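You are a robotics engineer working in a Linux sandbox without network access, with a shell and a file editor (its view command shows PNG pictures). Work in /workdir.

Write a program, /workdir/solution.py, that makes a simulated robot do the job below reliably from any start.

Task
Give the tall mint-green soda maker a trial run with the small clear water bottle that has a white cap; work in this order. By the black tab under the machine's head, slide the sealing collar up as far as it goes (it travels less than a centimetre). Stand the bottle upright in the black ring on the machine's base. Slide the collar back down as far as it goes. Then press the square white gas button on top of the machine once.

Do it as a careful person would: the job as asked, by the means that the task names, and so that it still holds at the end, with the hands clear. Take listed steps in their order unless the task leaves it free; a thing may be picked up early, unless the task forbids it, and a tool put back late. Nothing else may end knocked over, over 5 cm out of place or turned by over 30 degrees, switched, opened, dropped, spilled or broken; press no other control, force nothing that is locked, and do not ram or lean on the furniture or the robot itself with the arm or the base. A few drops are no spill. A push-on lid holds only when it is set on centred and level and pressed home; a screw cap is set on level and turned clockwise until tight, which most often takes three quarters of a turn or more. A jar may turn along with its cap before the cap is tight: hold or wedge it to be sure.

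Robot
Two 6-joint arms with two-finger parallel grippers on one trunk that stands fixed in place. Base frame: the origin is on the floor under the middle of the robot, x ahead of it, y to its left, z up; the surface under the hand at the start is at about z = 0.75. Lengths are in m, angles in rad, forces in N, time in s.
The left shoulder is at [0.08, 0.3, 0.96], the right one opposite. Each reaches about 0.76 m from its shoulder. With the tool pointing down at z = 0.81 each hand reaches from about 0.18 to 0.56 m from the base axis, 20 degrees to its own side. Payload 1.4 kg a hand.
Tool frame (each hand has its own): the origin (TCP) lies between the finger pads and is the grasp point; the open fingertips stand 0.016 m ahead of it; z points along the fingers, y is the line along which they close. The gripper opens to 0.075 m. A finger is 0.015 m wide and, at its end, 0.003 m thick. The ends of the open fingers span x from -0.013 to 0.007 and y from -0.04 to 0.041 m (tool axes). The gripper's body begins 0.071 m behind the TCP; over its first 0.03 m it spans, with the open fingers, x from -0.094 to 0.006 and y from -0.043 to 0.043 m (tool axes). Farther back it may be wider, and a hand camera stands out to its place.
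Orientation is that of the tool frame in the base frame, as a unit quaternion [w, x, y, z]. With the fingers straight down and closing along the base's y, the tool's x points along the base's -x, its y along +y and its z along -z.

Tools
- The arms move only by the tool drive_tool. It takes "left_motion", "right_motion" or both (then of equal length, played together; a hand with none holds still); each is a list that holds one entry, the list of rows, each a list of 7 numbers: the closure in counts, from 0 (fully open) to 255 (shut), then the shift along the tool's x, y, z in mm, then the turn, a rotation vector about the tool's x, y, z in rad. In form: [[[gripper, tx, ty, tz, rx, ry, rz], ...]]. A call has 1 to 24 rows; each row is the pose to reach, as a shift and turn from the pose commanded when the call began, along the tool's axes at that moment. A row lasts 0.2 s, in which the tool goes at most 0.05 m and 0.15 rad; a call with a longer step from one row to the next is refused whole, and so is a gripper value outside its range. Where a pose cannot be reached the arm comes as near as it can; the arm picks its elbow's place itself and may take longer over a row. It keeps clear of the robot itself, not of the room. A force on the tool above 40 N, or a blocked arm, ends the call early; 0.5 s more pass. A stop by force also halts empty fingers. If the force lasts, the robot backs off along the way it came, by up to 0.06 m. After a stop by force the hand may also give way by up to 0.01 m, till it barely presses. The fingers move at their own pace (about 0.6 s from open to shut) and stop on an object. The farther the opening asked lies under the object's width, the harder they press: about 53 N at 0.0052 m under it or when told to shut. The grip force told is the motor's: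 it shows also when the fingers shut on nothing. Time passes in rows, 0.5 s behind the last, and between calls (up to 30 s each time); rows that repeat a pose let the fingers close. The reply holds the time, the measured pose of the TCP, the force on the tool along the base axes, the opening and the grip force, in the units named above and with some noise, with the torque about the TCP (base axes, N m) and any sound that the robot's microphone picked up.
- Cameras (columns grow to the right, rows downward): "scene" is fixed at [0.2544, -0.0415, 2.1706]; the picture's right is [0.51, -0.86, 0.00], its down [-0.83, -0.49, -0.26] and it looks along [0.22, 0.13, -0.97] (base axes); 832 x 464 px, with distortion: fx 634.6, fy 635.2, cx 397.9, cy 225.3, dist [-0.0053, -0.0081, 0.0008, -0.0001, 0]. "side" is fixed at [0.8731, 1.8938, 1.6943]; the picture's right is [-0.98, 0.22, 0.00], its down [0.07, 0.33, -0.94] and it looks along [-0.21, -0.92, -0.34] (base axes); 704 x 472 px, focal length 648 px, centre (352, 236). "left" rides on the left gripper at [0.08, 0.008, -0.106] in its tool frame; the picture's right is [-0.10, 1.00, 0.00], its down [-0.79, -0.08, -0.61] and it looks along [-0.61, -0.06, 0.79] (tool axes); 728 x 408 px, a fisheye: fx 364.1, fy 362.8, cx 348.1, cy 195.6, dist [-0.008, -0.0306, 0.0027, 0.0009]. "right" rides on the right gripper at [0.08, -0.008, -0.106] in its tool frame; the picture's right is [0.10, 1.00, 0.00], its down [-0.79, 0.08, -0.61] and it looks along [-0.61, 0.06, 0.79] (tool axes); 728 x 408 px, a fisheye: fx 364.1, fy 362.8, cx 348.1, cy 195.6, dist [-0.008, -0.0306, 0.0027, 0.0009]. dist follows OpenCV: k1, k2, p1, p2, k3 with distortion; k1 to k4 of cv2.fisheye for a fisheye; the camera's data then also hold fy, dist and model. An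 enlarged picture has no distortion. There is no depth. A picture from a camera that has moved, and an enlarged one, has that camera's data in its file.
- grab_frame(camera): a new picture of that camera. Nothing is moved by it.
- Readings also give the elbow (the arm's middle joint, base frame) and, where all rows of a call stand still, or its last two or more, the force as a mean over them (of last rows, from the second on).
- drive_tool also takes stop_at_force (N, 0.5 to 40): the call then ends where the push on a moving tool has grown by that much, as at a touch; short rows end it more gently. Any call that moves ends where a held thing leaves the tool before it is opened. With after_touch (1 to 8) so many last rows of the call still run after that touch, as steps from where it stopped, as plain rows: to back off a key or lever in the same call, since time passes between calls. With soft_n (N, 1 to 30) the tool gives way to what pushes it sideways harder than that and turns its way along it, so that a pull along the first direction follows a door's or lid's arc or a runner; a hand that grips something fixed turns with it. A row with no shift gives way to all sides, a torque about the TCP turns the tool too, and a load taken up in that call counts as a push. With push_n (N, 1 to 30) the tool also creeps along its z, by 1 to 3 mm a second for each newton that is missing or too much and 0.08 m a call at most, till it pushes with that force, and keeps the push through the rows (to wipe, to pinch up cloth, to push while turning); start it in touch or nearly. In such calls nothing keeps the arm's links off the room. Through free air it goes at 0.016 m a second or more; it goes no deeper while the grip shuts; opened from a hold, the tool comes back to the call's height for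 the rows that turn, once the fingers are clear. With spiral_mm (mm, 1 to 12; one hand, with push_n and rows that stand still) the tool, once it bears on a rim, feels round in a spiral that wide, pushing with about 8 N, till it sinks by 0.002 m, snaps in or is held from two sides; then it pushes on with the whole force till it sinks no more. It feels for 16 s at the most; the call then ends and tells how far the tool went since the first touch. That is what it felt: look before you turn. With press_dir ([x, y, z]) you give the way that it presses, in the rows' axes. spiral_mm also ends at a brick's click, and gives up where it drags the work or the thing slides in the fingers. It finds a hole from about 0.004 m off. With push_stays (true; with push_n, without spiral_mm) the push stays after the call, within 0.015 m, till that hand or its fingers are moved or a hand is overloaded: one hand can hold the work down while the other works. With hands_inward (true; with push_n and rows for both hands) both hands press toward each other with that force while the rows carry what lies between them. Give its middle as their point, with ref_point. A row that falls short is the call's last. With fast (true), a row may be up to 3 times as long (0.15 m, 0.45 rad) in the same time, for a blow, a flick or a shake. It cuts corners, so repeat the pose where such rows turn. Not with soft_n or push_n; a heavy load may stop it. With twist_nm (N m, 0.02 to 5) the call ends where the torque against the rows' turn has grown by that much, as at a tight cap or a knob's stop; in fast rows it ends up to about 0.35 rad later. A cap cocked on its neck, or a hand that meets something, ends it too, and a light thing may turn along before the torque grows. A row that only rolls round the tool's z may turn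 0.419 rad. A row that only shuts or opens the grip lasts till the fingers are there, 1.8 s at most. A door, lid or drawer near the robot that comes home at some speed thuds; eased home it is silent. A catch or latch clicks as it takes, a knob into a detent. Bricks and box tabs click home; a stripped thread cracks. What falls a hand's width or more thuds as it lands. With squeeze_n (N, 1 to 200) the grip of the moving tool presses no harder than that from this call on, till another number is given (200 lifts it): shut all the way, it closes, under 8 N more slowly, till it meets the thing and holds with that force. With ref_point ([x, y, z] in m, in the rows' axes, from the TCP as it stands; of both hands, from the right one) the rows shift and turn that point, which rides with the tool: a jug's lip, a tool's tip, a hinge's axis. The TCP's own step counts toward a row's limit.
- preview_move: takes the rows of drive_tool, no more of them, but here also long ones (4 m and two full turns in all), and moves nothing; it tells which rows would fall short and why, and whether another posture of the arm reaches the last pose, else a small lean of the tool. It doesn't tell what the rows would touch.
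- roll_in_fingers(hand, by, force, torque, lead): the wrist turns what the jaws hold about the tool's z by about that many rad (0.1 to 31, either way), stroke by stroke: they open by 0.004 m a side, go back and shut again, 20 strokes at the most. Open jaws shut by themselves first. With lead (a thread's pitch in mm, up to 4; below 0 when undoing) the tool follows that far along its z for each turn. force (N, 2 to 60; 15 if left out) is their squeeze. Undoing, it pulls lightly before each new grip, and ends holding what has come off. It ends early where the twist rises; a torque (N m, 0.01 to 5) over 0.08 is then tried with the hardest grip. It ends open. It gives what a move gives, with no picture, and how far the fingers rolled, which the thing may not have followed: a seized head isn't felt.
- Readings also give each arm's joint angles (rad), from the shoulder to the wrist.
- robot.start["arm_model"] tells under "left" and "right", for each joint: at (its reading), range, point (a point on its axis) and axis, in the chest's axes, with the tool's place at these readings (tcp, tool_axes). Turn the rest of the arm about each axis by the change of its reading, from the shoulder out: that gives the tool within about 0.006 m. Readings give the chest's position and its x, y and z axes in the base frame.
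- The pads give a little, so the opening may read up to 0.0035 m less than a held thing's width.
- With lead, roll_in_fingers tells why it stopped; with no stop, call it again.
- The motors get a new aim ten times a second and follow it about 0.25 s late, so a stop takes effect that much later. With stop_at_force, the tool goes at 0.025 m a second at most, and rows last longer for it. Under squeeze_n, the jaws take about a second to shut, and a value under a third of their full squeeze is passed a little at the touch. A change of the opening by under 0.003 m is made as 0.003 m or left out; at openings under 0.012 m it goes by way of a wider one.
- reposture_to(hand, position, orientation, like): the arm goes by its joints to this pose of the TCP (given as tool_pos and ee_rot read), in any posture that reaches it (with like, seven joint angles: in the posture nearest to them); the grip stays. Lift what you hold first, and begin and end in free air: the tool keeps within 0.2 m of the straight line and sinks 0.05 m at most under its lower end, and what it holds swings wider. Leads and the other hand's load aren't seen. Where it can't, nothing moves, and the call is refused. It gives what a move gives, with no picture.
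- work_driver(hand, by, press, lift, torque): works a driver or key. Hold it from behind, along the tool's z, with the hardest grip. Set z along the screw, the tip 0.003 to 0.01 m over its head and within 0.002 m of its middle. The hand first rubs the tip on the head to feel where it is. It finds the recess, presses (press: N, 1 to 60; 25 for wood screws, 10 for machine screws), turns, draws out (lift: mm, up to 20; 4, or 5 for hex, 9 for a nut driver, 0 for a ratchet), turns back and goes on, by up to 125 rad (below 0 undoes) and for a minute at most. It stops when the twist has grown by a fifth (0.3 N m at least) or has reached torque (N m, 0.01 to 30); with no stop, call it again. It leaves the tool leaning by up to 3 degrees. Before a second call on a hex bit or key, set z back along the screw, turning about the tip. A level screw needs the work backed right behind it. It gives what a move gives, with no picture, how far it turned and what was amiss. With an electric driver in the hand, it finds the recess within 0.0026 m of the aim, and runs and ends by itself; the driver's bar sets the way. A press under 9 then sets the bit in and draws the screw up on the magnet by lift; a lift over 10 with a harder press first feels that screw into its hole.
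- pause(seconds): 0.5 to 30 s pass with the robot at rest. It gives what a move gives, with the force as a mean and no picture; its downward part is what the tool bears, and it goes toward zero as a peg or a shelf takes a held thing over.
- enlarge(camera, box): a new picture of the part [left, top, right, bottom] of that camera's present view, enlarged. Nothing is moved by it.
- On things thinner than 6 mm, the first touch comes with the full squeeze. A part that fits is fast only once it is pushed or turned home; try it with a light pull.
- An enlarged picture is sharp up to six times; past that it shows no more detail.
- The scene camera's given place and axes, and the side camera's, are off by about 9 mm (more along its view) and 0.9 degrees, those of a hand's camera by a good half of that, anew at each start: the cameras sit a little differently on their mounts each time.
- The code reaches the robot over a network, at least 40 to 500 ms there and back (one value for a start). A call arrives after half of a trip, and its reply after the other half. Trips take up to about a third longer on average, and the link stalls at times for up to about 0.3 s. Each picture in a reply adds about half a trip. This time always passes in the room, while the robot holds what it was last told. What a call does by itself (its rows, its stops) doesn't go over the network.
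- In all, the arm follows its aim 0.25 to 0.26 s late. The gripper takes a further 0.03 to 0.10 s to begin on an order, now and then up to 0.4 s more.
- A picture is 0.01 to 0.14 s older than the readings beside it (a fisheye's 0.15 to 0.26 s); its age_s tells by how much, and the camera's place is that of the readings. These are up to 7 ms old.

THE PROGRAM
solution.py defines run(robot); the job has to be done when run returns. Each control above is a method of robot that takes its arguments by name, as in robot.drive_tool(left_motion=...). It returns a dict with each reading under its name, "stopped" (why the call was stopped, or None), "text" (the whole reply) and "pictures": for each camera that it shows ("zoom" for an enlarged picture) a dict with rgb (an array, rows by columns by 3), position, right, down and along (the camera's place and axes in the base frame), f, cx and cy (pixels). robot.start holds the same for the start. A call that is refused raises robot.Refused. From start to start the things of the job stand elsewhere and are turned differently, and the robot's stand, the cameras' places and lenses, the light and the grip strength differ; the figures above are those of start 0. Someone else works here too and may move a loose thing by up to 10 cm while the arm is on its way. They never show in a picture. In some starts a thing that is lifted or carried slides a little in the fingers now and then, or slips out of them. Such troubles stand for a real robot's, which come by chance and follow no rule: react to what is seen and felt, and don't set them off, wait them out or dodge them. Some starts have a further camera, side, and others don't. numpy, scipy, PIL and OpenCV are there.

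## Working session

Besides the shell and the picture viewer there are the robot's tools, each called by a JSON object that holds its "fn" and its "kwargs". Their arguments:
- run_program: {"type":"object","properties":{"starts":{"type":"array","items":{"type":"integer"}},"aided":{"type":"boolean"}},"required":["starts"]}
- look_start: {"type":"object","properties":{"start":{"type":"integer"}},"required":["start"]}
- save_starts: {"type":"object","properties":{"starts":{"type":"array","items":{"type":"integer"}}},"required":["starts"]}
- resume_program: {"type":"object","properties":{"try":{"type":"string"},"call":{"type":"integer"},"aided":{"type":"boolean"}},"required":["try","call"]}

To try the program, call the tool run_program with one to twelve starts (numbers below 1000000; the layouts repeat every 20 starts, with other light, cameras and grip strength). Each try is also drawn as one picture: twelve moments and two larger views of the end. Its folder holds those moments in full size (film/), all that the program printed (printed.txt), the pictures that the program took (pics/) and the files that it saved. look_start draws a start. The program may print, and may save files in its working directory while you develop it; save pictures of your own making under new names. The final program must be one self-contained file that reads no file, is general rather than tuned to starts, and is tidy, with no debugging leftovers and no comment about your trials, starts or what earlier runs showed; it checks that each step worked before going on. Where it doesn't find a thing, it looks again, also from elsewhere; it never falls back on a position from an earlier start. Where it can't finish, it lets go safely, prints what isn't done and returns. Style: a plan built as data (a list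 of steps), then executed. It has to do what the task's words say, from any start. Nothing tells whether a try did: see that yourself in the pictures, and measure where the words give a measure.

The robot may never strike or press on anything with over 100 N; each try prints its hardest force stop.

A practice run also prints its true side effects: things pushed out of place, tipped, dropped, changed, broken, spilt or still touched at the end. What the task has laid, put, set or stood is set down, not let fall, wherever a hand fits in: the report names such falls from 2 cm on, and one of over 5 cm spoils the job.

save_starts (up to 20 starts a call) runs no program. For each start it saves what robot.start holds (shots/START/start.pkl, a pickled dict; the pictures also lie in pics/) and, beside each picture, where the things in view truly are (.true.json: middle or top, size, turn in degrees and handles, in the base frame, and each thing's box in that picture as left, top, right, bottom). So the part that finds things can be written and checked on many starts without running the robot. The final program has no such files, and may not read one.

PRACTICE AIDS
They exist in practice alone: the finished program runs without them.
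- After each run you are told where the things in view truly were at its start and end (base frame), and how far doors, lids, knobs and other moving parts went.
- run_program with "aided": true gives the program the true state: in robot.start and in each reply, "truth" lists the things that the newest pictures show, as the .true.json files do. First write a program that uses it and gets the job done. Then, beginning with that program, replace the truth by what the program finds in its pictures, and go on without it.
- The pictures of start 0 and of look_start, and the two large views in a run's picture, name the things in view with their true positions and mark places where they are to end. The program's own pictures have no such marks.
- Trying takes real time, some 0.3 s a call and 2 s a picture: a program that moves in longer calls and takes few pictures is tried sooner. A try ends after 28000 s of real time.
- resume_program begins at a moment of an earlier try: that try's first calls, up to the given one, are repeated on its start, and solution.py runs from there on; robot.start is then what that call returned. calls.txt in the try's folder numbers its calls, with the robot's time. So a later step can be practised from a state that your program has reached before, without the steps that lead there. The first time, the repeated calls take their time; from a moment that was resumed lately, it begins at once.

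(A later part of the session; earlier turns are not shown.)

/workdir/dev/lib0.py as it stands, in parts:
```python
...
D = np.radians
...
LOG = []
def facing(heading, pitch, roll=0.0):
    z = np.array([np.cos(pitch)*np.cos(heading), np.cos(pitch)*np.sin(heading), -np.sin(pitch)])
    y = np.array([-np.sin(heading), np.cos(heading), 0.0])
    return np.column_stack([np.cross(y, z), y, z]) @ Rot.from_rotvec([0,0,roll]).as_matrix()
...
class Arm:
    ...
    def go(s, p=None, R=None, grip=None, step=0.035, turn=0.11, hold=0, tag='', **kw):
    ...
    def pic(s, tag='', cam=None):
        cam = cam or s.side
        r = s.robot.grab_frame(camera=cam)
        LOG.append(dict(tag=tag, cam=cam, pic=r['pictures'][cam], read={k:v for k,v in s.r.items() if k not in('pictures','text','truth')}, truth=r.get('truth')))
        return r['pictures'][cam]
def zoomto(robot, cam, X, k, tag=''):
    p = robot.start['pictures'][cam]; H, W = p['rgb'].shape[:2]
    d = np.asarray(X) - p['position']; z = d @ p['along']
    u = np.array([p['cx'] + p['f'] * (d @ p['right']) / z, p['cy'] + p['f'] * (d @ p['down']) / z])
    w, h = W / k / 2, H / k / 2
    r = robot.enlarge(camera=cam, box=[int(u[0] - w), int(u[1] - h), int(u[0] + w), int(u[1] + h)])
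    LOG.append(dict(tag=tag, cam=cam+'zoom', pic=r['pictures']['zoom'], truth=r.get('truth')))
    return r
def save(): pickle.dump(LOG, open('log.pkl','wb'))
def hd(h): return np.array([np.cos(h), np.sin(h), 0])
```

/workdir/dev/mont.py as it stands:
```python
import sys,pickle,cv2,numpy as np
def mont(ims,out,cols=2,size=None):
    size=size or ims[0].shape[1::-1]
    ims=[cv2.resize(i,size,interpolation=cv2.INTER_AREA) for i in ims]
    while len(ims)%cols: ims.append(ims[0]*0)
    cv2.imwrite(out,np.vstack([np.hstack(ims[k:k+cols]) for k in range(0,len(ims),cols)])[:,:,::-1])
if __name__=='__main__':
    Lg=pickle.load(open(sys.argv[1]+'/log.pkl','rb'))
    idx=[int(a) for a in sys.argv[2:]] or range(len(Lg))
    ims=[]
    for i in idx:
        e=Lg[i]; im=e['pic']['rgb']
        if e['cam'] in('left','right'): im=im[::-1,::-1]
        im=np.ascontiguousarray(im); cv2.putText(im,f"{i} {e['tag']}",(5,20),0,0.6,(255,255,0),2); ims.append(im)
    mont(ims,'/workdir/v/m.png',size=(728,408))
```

View /workdir/v/m1.png

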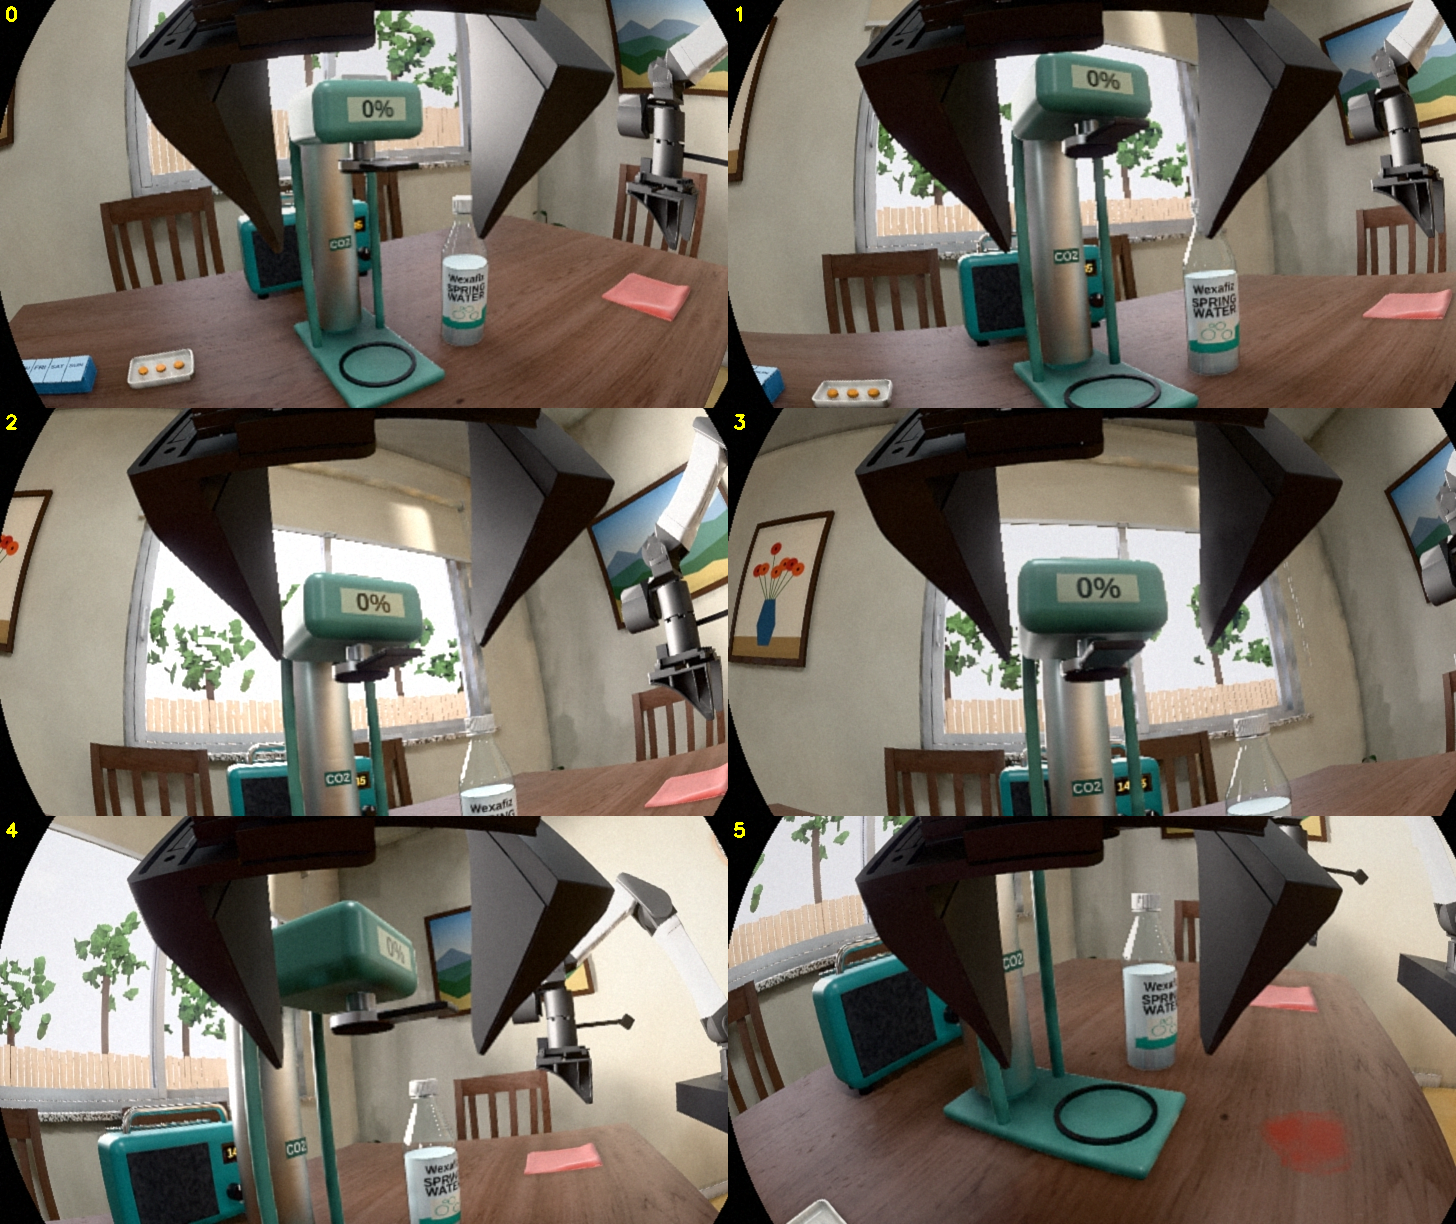

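View /workdir/v/m.png

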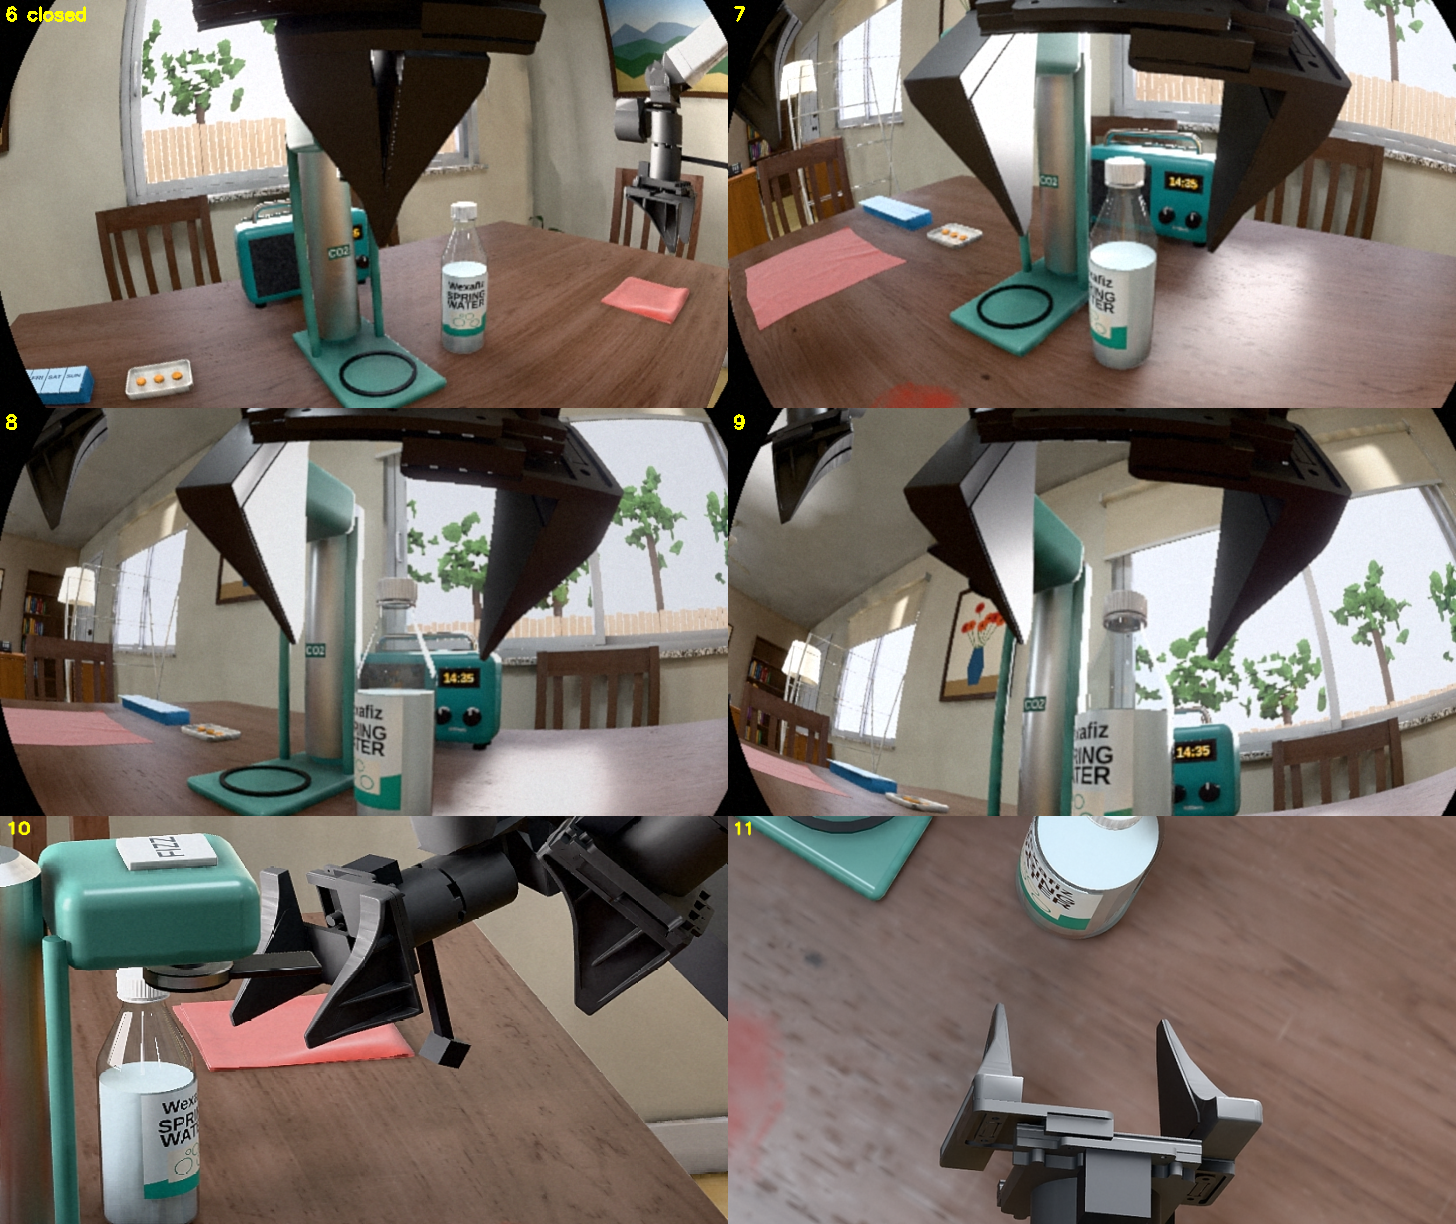

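```bash
cd /workdir
cat > dev/vis0.py <<'EOF'
import numpy as np, cv2, pickle
from scipy.spatial.transform import Rotation as Rot
def expv(v): return Rot.from_rotvec(v).as_matrix()
def logv(R): return Rot.from_matrix(R).as_rotvec()
def unit(v): return v/np.linalg.norm(v,axis=-1,keepdims=True)
class View:
    def __init__(s,pic):
        s.pic=pic; s.rgb=pic['rgb']; s.t=np.array(pic['position'],float)
        u,_,vt=np.linalg.svd(np.column_stack([pic['right'],pic['down'],pic['along']])); s.R=u@vt
        s.f=np.array([pic['f'],pic.get('fy',pic['f'])]); s.c=np.array([pic['cx'],pic['cy']])
        s.model=pic.get('model'); s.k=np.array(pic.get('dist',np.zeros(5)))
        s.lab=cv2.GaussianBlur(cv2.cvtColor(np.sqrt(s.rgb.astype(np.float32)/255),cv2.COLOR_RGB2Lab),(0,0),0.6)
    def cam2px(s,X):
        k=s.k
        if s.model=='fisheye':
            r=np.hypot(X[...,0],X[...,1])+1e-12; th=np.arctan2(r,X[...,2]); t2=th*th
            xy=X[...,:2]*(th*(1+t2*(k[0]+t2*(k[1]+t2*(k[2]+t2*k[3]))))/r)[...,None]
        else:
            x,y=X[...,0]/X[...,2],X[...,1]/X[...,2]; r2=x*x+y*y; g=1+r2*(k[0]+r2*(k[1]+r2*k[4]))
            xy=np.stack([x*g+2*k[2]*x*y+k[3]*(r2+2*x*x),y*g+k[2]*(r2+2*y*y)+2*k[3]*x*y],-1)
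        return xy*s.f+s.c
    def project(s,P): return s.cam2px((np.asarray(P)-s.t)@s.R)
    def rays(s,uv):
        xy=(np.asarray(uv,float)-s.c)/s.f; k=s.k
        if s.model=='fisheye':
            rd=np.linalg.norm(xy,axis=-1)+1e-12; th=rd.copy()
            for _ in range(10): t2=th*th; th=rd/(1+t2*(k[0]+t2*(k[1]+t2*(k[2]+t2*k[3]))))
            X=np.concatenate([xy*(np.sin(th)/rd)[...,None],np.cos(th)[...,None]],-1)
        else:
            X=np.concatenate([xy,np.ones_like(xy[...,:1])],-1)
            for _ in range(5): X[...,:2]+=(uv-s.cam2px(X))/s.f
        return unit(X)@s.R.T
EOF
cat > dev/show.py <<'EOF'
import sys,cv2,pickle,numpy as np
def crop(im,box,k,grid=20):
    l,t,r,b=box
    o=cv2.resize(im[t:b,l:r],None,fx=k,fy=k,interpolation=cv2.INTER_CUBIC)
    return o
EOF
cat > dev/e2.py <<'EOF'
def run(robot):
    T = {t['name']: t for t in robot.start['truth']}
    c = np.array(T['soda maker stand']['top']); b = np.array(T['spring water bottle']['centre'])
    L, R = Arm(robot,'left'), Arm(robot,'right')
    def at(base, h, back, z): 
        p = base - hd(D(h))*back; p[2]=z; return p
    def hz(A,X,k):
        p=A.pic(); d=np.asarray(X)-p['position']; x,y,z=d@p['right'],d@p['down'],d@p['along']
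        r=np.hypot(x,y); u=np.array([p['cx'],p['cy']])+p['f']*np.arctan2(r,z)/r*np.array([x,y])
        r=robot.enlarge(camera=A.side,box=[int(u[0]-k),max(0,int(u[1]-k)),int(u[0]+k),min(408,int(u[1]+k))])
        LOG.append(dict(tag='z',cam=A.side+'zoom',pic=r['pictures']['zoom']))
    for cam in ('side','scene'):
        zoomto(robot,cam,c+[0.03,0,0.16],2.5); zoomto(robot,cam,b,5)
    for h,th,back,z in ((-10,50,0.22,1.0),(-10,25,0.15,0.99),(-45,45,0.18,1.0),(-75,45,0.16,1.0),(-75,30,0.12,1.0),(-75,60,0.15,0.9)):
        L.go(at(c,h,back,z), facing(D(h),D(th)), hold=2, tag=str((h,th))); hz(L,c+[0,0,0.24 if th<50 else 0.1 if z>0.95 else 0.03],130)
    h=np.degrees(np.arctan2(b[1]+0.3,b[0]-0.06))
    for th,back,z in ((60,0.14,0.95),(40,0.16,0.88)):
        R.go(at(b,h,back,z), facing(D(h),D(th)), hold=2, tag=str((h,th))); hz(R,b,130)
    save()
EOF
cat dev/lib0.py dev/e2.py > solution.py
```

```text
(no output)
```

{"fn": "run_program", "kwargs": {"starts": [4], "aided": true}}

```text
start 4: the program ran to its end; ended at 21 s after 28 calls; force stops 0; side effects: none; picture: runs/004_start4/film.png
truly, at the start (base frame, m): soda maker sealing collar middle [0.586, 0.08, 1.002], slid to 0.0075 (shut 0.0, open 0.008); spring water bottle middle [0.522, -0.068, 0.85], turned -133.0 degrees; soda maker stand top [0.6, 0.08, 0.764], turned -90.0 degrees; soda maker gas button middle [0.61, 0.08, 1.088], slid to -0.0 (shut 0.0, open 0.004); red napkin middle [0.45, -0.4, 0.752], its own corners [[0.526, -0.477, 0.751], [0.527, -0.47, 0.752], [0.521, -0.472, 0.753], [0.52, -0.473, 0.754]], 26% lying open; red napkin middle [0.449, 0.501, 0.75], its own corners [[0.605, 0.343, 0.751], [0.607, 0.644, 0.755], [0.303, 0.653, 0.751], [0.301, 0.351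, 0.751]], 100% lying open; chewable vitamin tablet middle [0.72, 0.322, 0.757], turned 90.0 degrees; chewable vitamin tablet middle [0.72, 0.35, 0.757], turned 90.0 degrees; little tablet dish middle [0.72, 0.35, 0.756], turned 90.0 degrees; chewable vitamin tablet middle [0.72, 0.378, 0.757], turned 90.0 degrees; soda maker middle [0.65, 0.08, 0.922], turned -90.0 degrees; sunday pill box lid middle [0.713, 0.486, 0.778], turned to -0.0 degrees (shut 0.0, open 110.0); saturday pill box lid middle [0.713, 0.524, 0.778], turned to -0.0 degrees (shut 0.0, open 110.0); friday pill box lid middle [0.713, 0.562, 0.778], turned to -0.0 degrees (shut 0.0, open 110.0); thursday pill box lid middle [0.713, 0.6, 0.778], turned to -0.0 degrees (shut 0.0, open 110.0)
truly, at the end (base frame, m): soda maker sealing collar middle [0.586, 0.08, 1.002], slid to 0.0075 (shut 0.0, open 0.008); spring water bottle middle [0.522, -0.068, 0.85], turned -133.0 degrees; soda maker stand top [0.6, 0.08, 0.764], turned -90.0 degrees; soda maker gas button middle [0.61, 0.08, 1.088], slid to -0.0 (shut 0.0, open 0.004); soda maker middle [0.65, 0.08, 0.922], turned -90.0 degrees; chewable vitamin tablet middle [0.72, 0.322, 0.757], turned 90.0 degrees; chewable vitamin tablet middle [0.72, 0.35, 0.757], turned 90.0 degrees; little tablet dish middle [0.72, 0.35, 0.756], turned 90.0 degrees; chewable vitamin tablet middle [0.72, 0.378, 0.757], turned 90.0 degrees; red napkin middle [0.45, -0.4, 0.752], its own corners [[0.526, -0.477, 0.751], [0.527, -0.47, 0.752], [0.521, -0.472, 0.753], [0.52, -0.473, 0.754]], 26% lying open; sunday pill box lid middle [0.713, 0.486, 0.778], turned to -0.0 degrees (shut 0.0, open 110.0); red napkin middle [0.449, 0.501, 0.75], its own corners [[0.605, 0.343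, 0.751], [0.607, 0.644, 0.755], [0.303, 0.653, 0.751], [0.301, 0.351, 0.751]], 100% lying open; saturday pill box lid middle [0.713, 0.524, 0.778], turned to -0.0 degrees (shut 0.0, open 110.0); friday pill box lid middle [0.713, 0.562, 0.778], turned to -0.0 degrees (shut 0.0, open 110.0); radio volume knob middle [0.881, -0.002, 0.806], turned to 0.0 degrees (shut 0.0, open 270.0); radio middle [0.932, 0.05, 0.846], turned -90.0 degrees
truly, parts that move: soda maker sealing collar slides from 0 (shut) to 8 (open) mm: 7.5 at the start, 7.5 to 7.5 on the way, 7.5 at the end; soda maker gas button slides from 0 (shut) to 4 (open) mm: -0 at the start, -0 to -0 on the way, -0 at the end; sunday pill box lid turns from 0 (shut) to 110 (open) degrees: -0 at the start, -0 to -0 on the way, -0 at the end; saturday pill box lid turns from 0 (shut) to 110 (open) degrees: -0 at the start, -0 to -0 on the way, -0 at the end; friday pill box lid turns from 0 (shut) to 110 (open) degrees: -0 at the start, -0 to -0 on the way, -0 at the end; thursday pill box lid turns from 0 (shut) to 110 (open) degrees: -0 at the start, -0 to -0 on the way, -0 at the end; radio volume knob turns from 0 (shut) to 270 (open) degrees: 0 at the start, 0 to 0 on the way, 0 at the end; radio tuning knob turns from 0 (shut) to 270 (open) degrees: 0 at the start, 0 to 0 on the way, 0 at the end
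l (-10, 50) t=3.3 p=[0.3837 0.1177 0.9971] err=[ 0.3577 -0.5026 -2.9   ] rot=[ 0.6  0.7 -0.2] F=[ 1.6 -0.3 -0.6] gap=0.0751 gf=0.0 
l (-10, 25) t=5.6 p=[0.4517 0.1026 0.996 ] err=[-0.5788 -3.4472  6.    ] rot=[-0.6 -0.3 -0.2] F=[-0.1 -1.   3. ] gap=0.0751 gf=0.0 
l (-45, 45) t=8.5 p=[0.4701 0.2071 0.9993] err=[-2.6208 -0.1792 -0.7   ] rot=[ 0.2 -0.2  0.3] F=[-4.7 -0.3 -1.4] gap=0.0751 gf=0.2 
l (-75, 45) t=11.0 p=[0.557  0.2319 1.0018] err=[-1.589  -2.6481  1.8   ] rot=[ 0.6 -0.1  0.2] F=[-10.8  -1.7  -4.5] gap=0.0751 gf=0.1 
l (-75, 30) t=13.1 p=[0.5696 0.1957 0.9937] err=[ 0.6583 -0.2111 -6.3   ] rot=[0.7 0.5 0.2] F=[4.4 1.2 2.2] gap=0.0751 gf=0.0 
l (-75, 60) t=15.7 p=[0.5601 0.2266 0.9077] err=[-1.0771  1.7111  7.7   ] rot=[-0.5 -0.7  0.3] F=[-3.1  0.8  0.1] gap=0.0751 gf=0.0 
r (np.float64(26.664178724389657), 60) t=18.6 p=[ 0.3962 -0.1303  0.9492] err=[-0.6887  0.5265 -0.8   ] rot=[-0.   1.  -0.1] F=[ 1.4  0.7 -0.7] gap=0.0751 gf=0.0 
r (np.float64(26.664178724389657), 40) t=20.9 p=[ 0.3806 -0.1382  0.88  ] err=[1.5843 1.6017 0.    ] rot=[-0.1  0.3 -0.1] F=[2.5 1.6 0. ] gap=0.0751 gf=0.1
```

```bash
cd /workdir; python3 -c "
import sys; sys.path.insert(0,'dev')
from mont import *
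Lg=pickle.load(open('runs/004_start4/log.pkl','rb'))
ims=[]
for i in (5,7,13,15,17,19):
    p=Lg[i]['pic']; print(i,p['rgb'].shape,p['f'],p['cx'],p['cy'],p['along'],Lg[i-1]['pic']['along'],p.get('model'))
    ims.append(p['rgb'][::-1,::-1])
mont(ims,'v/m.png',3,(540,540))
"
```

```text
5 (728, 728, 3) 862.6 339.0 575.8 [ 0.9458 -0.2289 -0.2302] [ 0.9458 -0.2289 -0.2302] None
7 (728, 728, 3) 891.9 320.7 478.6 [ 0.9473 -0.2288  0.2244] [ 0.9472 -0.2288  0.2244] None
13 (728, 728, 3) 916.4 339.3 393.8 [ 0.204  -0.9716  0.1193] [ 0.204  -0.9716  0.1193] None
15 (728, 728, 3) 868.6 342.1 544.5 [ 0.1907 -0.91   -0.3682] [ 0.1907 -0.91   -0.3682] None
17 (728, 728, 3) 882.2 398.4 507.7 [ 0.7914  0.4668 -0.3947] [ 0.7914  0.4668 -0.3947] None
19 (728, 728, 3) 897.3 398.4 463.5 [ 0.8659  0.4979 -0.0477] [ 0.8659  0.4979 -0.0477] None
```

View /workdir/v/m.png

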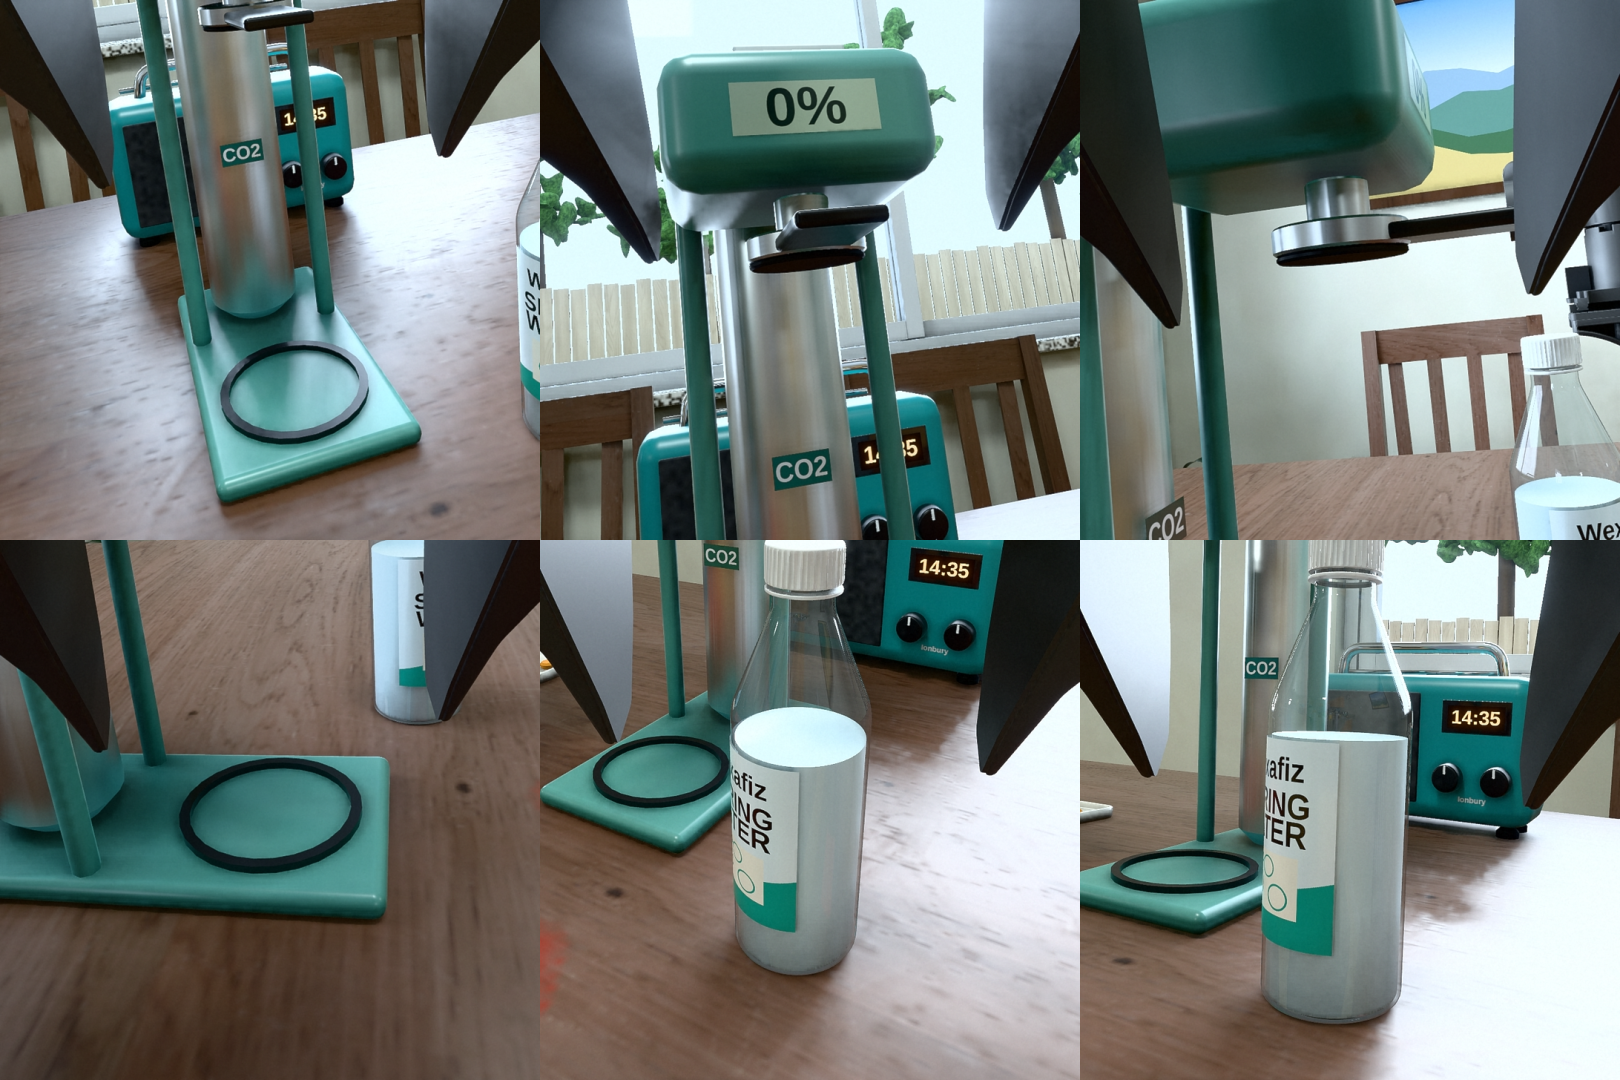

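```bash
cd /workdir; cat > dev/model0.py <<'EOF'
from vis0 import *
from scipy.optimize import least_squares
MINT,DARK,PALE,ANY=0,1,2,3
P0=dict(base_r=0.005,ring_in=0.0415,ring_out=0.0475,ring_h=0.004,post_x=0.075,post_y=0.046,post_r=0.006,
 head_x0=-0.05,head_x1=0.075,head_y=0.06,head_z0=0.258,head_z1=0.322,head_r=0.015,btn=0.028,btn_z=0.33,
 dis_y=0.032,dis_z0=0.278,dis_z1=0.302,tab_x=-0.085,tab_y=0.018,tab_z=0.238,tab_t=0.003,gas_r=0.026,gas_z=0.230,
 cyl_x=0.115,cyl_r=0.035,lab_x=0.08,lab_y=0.0145,lab_z0=0.128,lab_z1=0.143,base_x0=-0.06,base_y=0.06,base_x1=0.16)
E=np.eye(3)
def line(a,b,n): return np.asarray(a,float)+np.outer((np.arange(n)+0.5)/n,np.subtract(b,a))
def seg(a,b,out,n):
    P=line(a,b,n); return P,np.tile(unit(np.subtract(b,a,dtype=float)),(n,1)),np.tile(np.asarray(out,float),(n,1)),np.ones(n,bool)
def rod(a,b,r,eye,n,sector=()):
    t=unit(np.subtract(b,a,dtype=float)); d=eye-a; d=d-t*(d@t); L=np.linalg.norm(d); u=d/L; v=np.cross(t,u); res=[]
    for sg in (1,-1):
        N=u*r/L+sg*v*np.sqrt(1-(r/L)**2)
        P,T,O,ok=seg(a+r*N,b+r*N,N,n)
        res.append((P,T,O,ok&all(N@s>0 for s in sector)))
    return res
def rbox(lo,hi,r,eye,n):
    lo=np.array(lo)+r; hi=np.array(hi)-r; res=[]
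    for ax in range(3):
        if n[ax]==0: continue
        i,j=[k for k in range(3) if k!=ax]
        for si in (-1,1):
            for sj in (-1,1):
                a=lo.copy(); a[i]=hi[i] if si>0 else lo[i]; a[j]=hi[j] if sj>0 else lo[j]; b=a.copy(); b[ax]=hi[ax]
                res+=rod(a,b,r,eye,n[ax],(si*E[i],sj*E[j]))
    return res
def rect(c,u,v,eye,nu,nv):
    c,u,v=map(np.array,(c,u,v)); face=unit(np.cross(u,v))@unit(eye-c)>0.25
    res=[seg(c+s*v-u,c+s*v+u,unit(s*v),nu) for s in(1,-1)]+[seg(c+s*u-v,c+s*u+v,unit(s*u),nv) for s in(1,-1)]
    return [(P,T,O,ok&face) for P,T,O,ok in res]
def circ(r,z,n):
    a=(np.arange(n)+.5)*2*np.pi/n; O=np.column_stack([np.cos(a),np.sin(a),0*a])
    return O*r+np.outer(z*np.ones(n),E[2]),np.cross(E[2],O),O
def hit_box(P,eye,lo,hi):
    d=eye-P; d=np.where(abs(d)<1e-9,1e-9,d); a=(np.array(lo)-P)/d; b=(np.array(hi)-P)/d
    t0=np.minimum(a,b).max(1); t1=np.maximum(a,b).min(1); return (t1>np.maximum(t0,0))&(t0<1)
def hit_can(P,eye,x,y,r,z0,z1):
    d=eye-P; o=P[:,:2]-[x,y]; A=(d[:,:2]**2).sum(1); B=(o*d[:,:2]).sum(1); q=B*B-A*((o*o).sum(1)-r*r); s=np.sqrt(np.maximum(q,0))
    dz=np.where(abs(d[:,2])<1e-9,1e-9,d[:,2]); a=(z0-P[:,2])/dz; b=(z1-P[:,2])/dz
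    t0=np.maximum((-B-s)/A,np.minimum(a,b)); t1=np.minimum((-B+s)/A,np.maximum(a,b)); return (q>0)&(t1>np.maximum(t0,0))&(t0<1)
def machine(p,eye,lift=0.0):
    g=type('g',(),p); parts=[]
    def add(name,kind,L): parts.extend((name,kind)+x for x in L)
    add('base',MINT,rbox((g.base_x0,-g.base_y,-0.014),(g.base_x1,g.base_y,0),g.base_r,eye,(22,14,0)))
    O=circ(1,0,48)[2]; near=O@unit(eye*[1,1,0]); ok=(abs(near)>0.0)&(unit(eye)[2]>0.12)
    P,T,O=circ(g.ring_out,np.where((O*(eye-O*g.ring_out)).sum(1)>0,0,g.ring_h),48); add('ring',DARK,[(P,T,O,ok)])
    P,T,O=circ(g.ring_in,np.where((O*(eye-O*g.ring_in)).sum(1)>0,g.ring_h,0),48); add('ring',DARK,[(P,T,-O,ok)])
    for s in(1,-1): add('post',MINT,rod(np.array([g.post_x,s*g.post_y,0.03]),np.array([g.post_x,s*g.post_y,0.25]),g.post_r,eye,18))
    add('head',MINT,rbox((g.head_x0,-g.head_y,g.head_z0),(g.head_x1,g.head_y,g.head_z1),g.head_r,eye,(12,12,6)))
    add('display',PALE,rect((g.head_x0,0,(g.dis_z0+g.dis_z1)/2),(0,-g.dis_y,0),(0,0,(g.dis_z1-g.dis_z0)/2),eye,12,6))
    add('label',MINT,rect((g.lab_x,0,(g.lab_z0+g.lab_z1)/2),(0,-g.lab_y,0),(0,0,(g.lab_z1-g.lab_z0)/2),eye,6,4))
    L=rbox((0.01-g.btn,-g.btn,g.head_z1),(0.01+g.btn,g.btn,g.btn_z),0.001,eye,(10,10,0))
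    add('button',PALE,[(P,T,O,ok&(unit(eye-P[0])[2]>0.25)) for P,T,O,ok in L])
    L=rbox((g.tab_x,-g.tab_y,g.tab_z-g.tab_t+lift),(-0.03,g.tab_y,g.tab_z+g.tab_t+lift),0.002,eye,(8,8,0))
    add('tab',DARK,L)
    P,T,O=circ(g.gas_r,g.gas_z+lift,32); far=(O*(eye-P)).sum(1)<0; below=eye[2]<g.gas_z+lift
    add('gasket',DARK,[(P,T,O*[1,1,0]*0.3-E[2],(far==below)&(abs(O@unit(eye*[1,1,0]))>0.4))])
    name=np.concatenate([[x[0]]*len(x[2]) for x in parts]); kind=np.concatenate([[x[1]]*len(x[2]) for x in parts])
    P,T,O,ok=[np.concatenate([x[k] for x in parts]) for k in (2,3,4,5)]
    hid=hit_box(P,eye,(g.head_x0+.002,-g.head_y+.002,g.head_z0+.002),(g.head_x1-.002,g.head_y-.002,g.head_z1-.002))&~np.isin(name,['head','display','button'])
    hid|=hit_box(P,eye,(g.tab_x-.002,-g.tab_y-.002,g.tab_z-0.005+lift),(0,g.tab_y+.002,g.tab_z+0.005+lift))&~np.isin(name,['tab'])
    hid|=hit_can(P,eye,0,0,0.028,0.231+lift,0.243+lift)&(name!='gasket')
    hid|=hit_can(P,eye,0,0,0.014,0.243,0.26)
    hid|=hit_can(P,eye,g.cyl_x,0,g.cyl_r,0,0.315)&(name!='label')
    for s in(1,-1): hid|=hit_can(P,eye,g.post_x,s*g.post_y,g.post_r+.002,0,0.26)&(name!='post')
    return dict(P=P,T=T,O=O,ok=ok&~hid,kind=kind,name=name)
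def feats(v):
    I=cv2.GaussianBlur(v.rgb.astype(np.float32),(0,0),0.7); R,G,B=I[...,0],I[...,1],I[...,2]
    return np.dstack([(G-R)/(G+R+40),np.log(I.mean(2)+25)])
def normals(v,m,org):
    uv=v.project(m['P']+org); t=unit(v.project(m['P']+org+1e-4*m['T'])-uv); n=t[:,::-1]*[1,-1]
    n*=np.sign(((v.project(m['P']+org+1e-4*m['O'])-uv)*n).sum(1)+1e-12)[:,None]
    return uv,t,n
def samp(I,uv):
    u=uv.reshape(len(uv),-1,2).astype(np.float32)
    return cv2.remap(I,u[...,0],u[...,1],cv2.INTER_LINEAR,borderMode=cv2.BORDER_REPLICATE).reshape(uv.shape[:-1]+I.shape[2:])
W=np.array([[-1/0.05,0],[0,1/0.15],[0,-1/0.12]])
def coarse(v,m,org,span,sig):
    F=cv2.GaussianBlur(v.F,(0,0),sig); G=np.dstack([cv2.Sobel(F,-1,1,0)/8,cv2.Sobel(F,-1,0,1)/8])*sig*2.5
    uv,t,n=normals(v,m,org); ok=m['ok']; uv,n,k=uv[ok],n[ok],m['kind'][ok]; best=(-1e9,)
    s=np.arange(-span,span+1,sig); S=np.stack(np.meshgrid(s,s),-1).reshape(-1,2); c=uv.mean(0); H,Wd=v.rgb.shape[:2]
    for a in (-0.08,-0.04,0,0.04,0.08):
      for sc in (0.95,1,1.05):
        Q=sc*np.array([[np.cos(a),np.sin(a)],[-np.sin(a),np.cos(a)]]); u=((uv-c)@Q+c)[:,None]+S
        g=samp(G,u); r=((g[...,:2]*n[:,None,:1]+g[...,2:]*n[:,None,1:])*W[k][:,None]).sum(-1)
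        r*=(u[...,0]>0)&(u[...,0]<Wd)&(u[...,1]>0)&(u[...,1]<H)
        sc_=np.tanh(r/2).sum(0); i=sc_.argmax()
        if sc_[i]>best[0]: best=(sc_[i],u[:,i])
    tgt=v.rays(best[1]); P=m['P'][ok]+org
    def res(x): return np.r_[(unit((P-v.t-x[3:])@expv(x[:3]).T)-tgt).ravel(),x[3:]*0.5]
    x=least_squares(res,np.zeros(6)).x; v.R=expv(x[:3]).T@v.R; v.t=v.t+x[3:]
def search(v,m,org,w):
    uv,t,n=normals(v,m,org); s=np.arange(-w-1,w+1.01,0.5)
    pr=sum(samp(v.F,uv[:,None]+s[:,None]*n[:,None]+k*t[:,None]) for k in(-2,0,2))/3
    r=((pr[:,4:]-pr[:,:-4])*W[m['kind']][:,None]).sum(-1); s=s[2:-2]
    pk=np.zeros_like(r); pk[:,1:-1]=(r[:,1:-1]>=r[:,2:])&(r[:,1:-1]>r[:,:-2])
    sc=pk*np.tanh(r/3)*np.exp(-0.5*(s/w)**2); i=np.clip(sc.argmax(1),1,len(s)-2); j=np.arange(len(i))
    a,b,c=r[j,i-1],r[j,i],r[j,i+1]; off=s[i]+0.5*np.clip(0.5*(a-c)/np.minimum(a-2*b+c,-1e-6),-1,1)
    H,Wd=v.rgb.shape[:2]; ins=(uv[:,0]>2)&(uv[:,0]<Wd-3)&(uv[:,1]>2)&(uv[:,1]<H-3)
    return uv+off[:,None]*n,n,np.where(m['ok']&ins&(b>0.6)&(pk[j,i]>0),np.tanh(b/2),0),off,m['ok']&ins
def refine(v,p,org,ws):
    for w in ws:
        m=machine(p,v.t-org); q,n,wt,off,_=search(v,m,org,w); k=wt>0; P=m['P'][k]+org; R0,t0=v.R,v.t
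        def res(x): return np.r_[((v.cam2px((P-t0-x[3:])@(expv(x[:3])@R0))-q[k])*n[k]).sum(1)*wt[k],x[3:]*50]
        x=least_squares(res,np.zeros(6),loss='cauchy',f_scale=w/4,x_scale=0.01).x; v.R=expv(x[:3])@R0; v.t=t0+x[3:]
def draw(v,m,org,w=3,k=1):
    q,n,wt,off,ok=search(v,m,org,w); uv=v.project(m['P']+org); im=cv2.resize(v.rgb,None,fx=k,fy=k,interpolation=cv2.INTER_CUBIC)
    for u,g,o in zip(uv[ok],wt[ok],off[ok]): cv2.circle(im,tuple(np.round((u*k+(k-1)/2)*16).astype(int)),20,(255,255,0) if g>0 and abs(o)<w/2 else (255,0,0),-1,cv2.LINE_AA,4)
    return im
EOF
cat > dev/calib.py <<'EOF'
from model0 import *
from mont import mont
np.set_printoptions(precision=4,suppress=True,linewidth=200)
V=[]
for run,org,idx in (('002',None,None),('003_start0',(0.6,0.13,0.764),(0,1,4,5,7,8)),('004_start4',(0.6,0.08,0.764),(0,2,4,5,6,7,8,9,10,11,12,13,14,15))):
    if org is None: continue
    Lg=pickle.load(open(f'../runs/{run}/log.pkl','rb'))
    for i in idx:
        v=View(Lg[i]['pic']); v.F=feats(v); v.org=np.array(org); v.cam=Lg[i]['cam']; v.t0,v.R0=v.t.copy(),v.R.copy()
        if v.cam=='leftzoom': v.t,v.R=V[-1].t.copy(),V[-1].R.copy(); v.same=True
        else: coarse(v,machine(P0,v.t-v.org),v.org,45,3); v.same=False
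        refine(v,P0,v.org,(14,10,8,6) if 'zoom' in v.cam else (8,6,4,3)); V.append(v)
p=dict(P0); keys=[k for k in p if k not in('btn_z','base_x0','base_x1','cyl_x','cyl_r')]
for it,w in enumerate((10,8,6,5,4,3,3,2,2)):
    obs=[]
    for v in V:
        m=machine(p,v.t-v.org); q,n,wt,off,_=search(v,m,v.org,w if 'zoom' in v.cam else max(2,w/2)); obs.append((q,n,wt))
    def resv(v,o,pp,x):
        t=v.t+x[3:]; m=machine(pp,t-v.org); q,n,wt=o
        return ((v.cam2px((m['P']+v.org-t)@(expv(x[:3])@v.R))-q)*n).sum(1)*wt
    nk=len(keys); Hh=np.zeros((nk+6*len(V),)*2); g=np.zeros(len(Hh))
    for vi,(v,o) in enumerate(zip(V,obs)):
        r=resv(v,o,p,np.zeros(6)); J=[(resv(v,o,{**p,k:p[k]+1e-5},np.zeros(6))-r)/1e-5 for k in keys]+[(resv(v,o,p,np.eye(6)[k]*1e-5)-r)/1e-5 for k in range(6)]
        J=np.array(J).T; J[abs(J).max(1)>2e4]=0; wt=1/(1+(r/(w/4))**2); ix=np.r_[0:nk,nk+6*vi:nk+6*vi+6]
        Hh[np.ix_(ix,ix)]+=J.T@(J*wt[:,None]); g[ix]+=J.T@(r*wt)
    d=-np.linalg.solve(Hh+np.eye(len(Hh))*1e4,g)
    for k,x in zip(keys,d): p[k]+=x
    for vi,v in enumerate(V): x=d[nk+6*vi:nk+6*vi+6]; v.R=expv(x[:3])@v.R; v.t=v.t+x[3:]
print({k:round(float(x),4) for k,x in p.items()})
for v in V: print(v.cam,(v.t-v.t0)*1000,np.degrees(logv(v.R@v.R0.T)).round(2))
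pickle.dump((p,V),open('calib.pkl','wb'))
ims=[draw(v,machine(p,v.t-v.org),v.org) for v in V]
mont([im[::-1,::-1] for im,v in zip(ims,V) if v.cam=='leftzoom'],'../v/m.png',3,(560,560))
mont([im[::-1,::-1] if 'zoom' not in v.cam else im for im,v in zip(ims,V) if v.cam!='leftzoom'][:8],'../v/m1.png',2,(728,408))
EOF
cd dev; time python3 calib.py
```

```text
{'base_r': 0.0058, 'ring_in': 0.0414, 'ring_out': 0.0469, 'ring_h': 0.0032, 'post_x': 0.0792, 'post_y': 0.048, 'post_r': 0.0059, 'head_x0': -0.0409, 'head_x1': 0.0829, 'head_y': 0.0588, 'head_z0': 0.2607, 'head_z1': 0.3224, 'head_r': 0.0159, 'btn': 0.0248, 'btn_z': 0.33, 'dis_y': 0.0309, 'dis_z0': 0.2804, 'dis_z1': 0.3033, 'tab_x': -0.0797, 'tab_y': 0.0165, 'tab_z': 0.2376, 'tab_t': 0.0025, 'gas_r': 0.0247, 'gas_z': 0.2312, 'cyl_x': 0.115, 'cyl_r': 0.035, 'lab_x': 0.08, 'lab_y': 0.0146, 'lab_z0': 0.1287, 'lab_z1': 0.1439, 'base_x0': -0.06, 'base_y': 0.0598, 'base_x1': 0.16}
left [-3.6473 -0.7488 -4.5252] [-0.91 -1.4  -0.06]
left [-1.5963  0.435  -1.3194] [-0.49 -1.31 -0.4 ]
left [-5.1921 -0.0259 -3.2318] [-0.94 -1.91 -0.14]
left [ 2.0777  1.0719 -3.2004] [-0.72 -0.65 -0.18]
right [-14.5343   5.2174   0.195 ] [ 3.83 -1.49 -2.96]
right [-16.1032   4.1718   4.988 ] [ 4.61 -0.8  -1.45]
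sidezoom [-12.4061   0.6675  -8.0297] [ 0.1  -0.71 -0.12]
scenezoom [-15.9177  -3.0631   1.1981] [-0.4  -2.01 -0.8 ]
left [-7.5382  1.6156  7.0903] [ 2.72  0.15 -0.85]
leftzoom [-8.3622  0.5275 -1.9573] [ 2.59 -0.72 -0.74]
left [-17.0857   4.2535 -11.9984] [ 2.64 -2.   -0.67]
leftzoom [-16.4285   2.7302 -10.2225] [ 2.61 -1.61 -0.5 ]
left [11.998   6.2369  4.5805] [ 2.59  0.62 -2.52]
leftzoom [27.7679  5.7711  9.6629] [ 3.74  1.28 -4.33]
left [ 6.5996 -2.8144  2.8773] [ 2.89 -0.62 -2.17]
leftzoom [ 9.1514 -5.9036  5.0663] [ 3.44 -0.34 -2.34]
left [ 7.0655 -4.7873  1.4535] [ 2.81  0.47 -0.85]
leftzoom [ 8.1798 -3.1356  4.0993] [ 3.51 -0.45 -1.67]
left [ 9.4264 12.8789 22.2317] [ 3.98 -0.49 -3.63]
leftzoom [-1.8737  4.4479  1.0964] [ 1.98 -1.03 -1.34]
real	0m40.625s
user	0m53.624s
sys	0m1.098s
```

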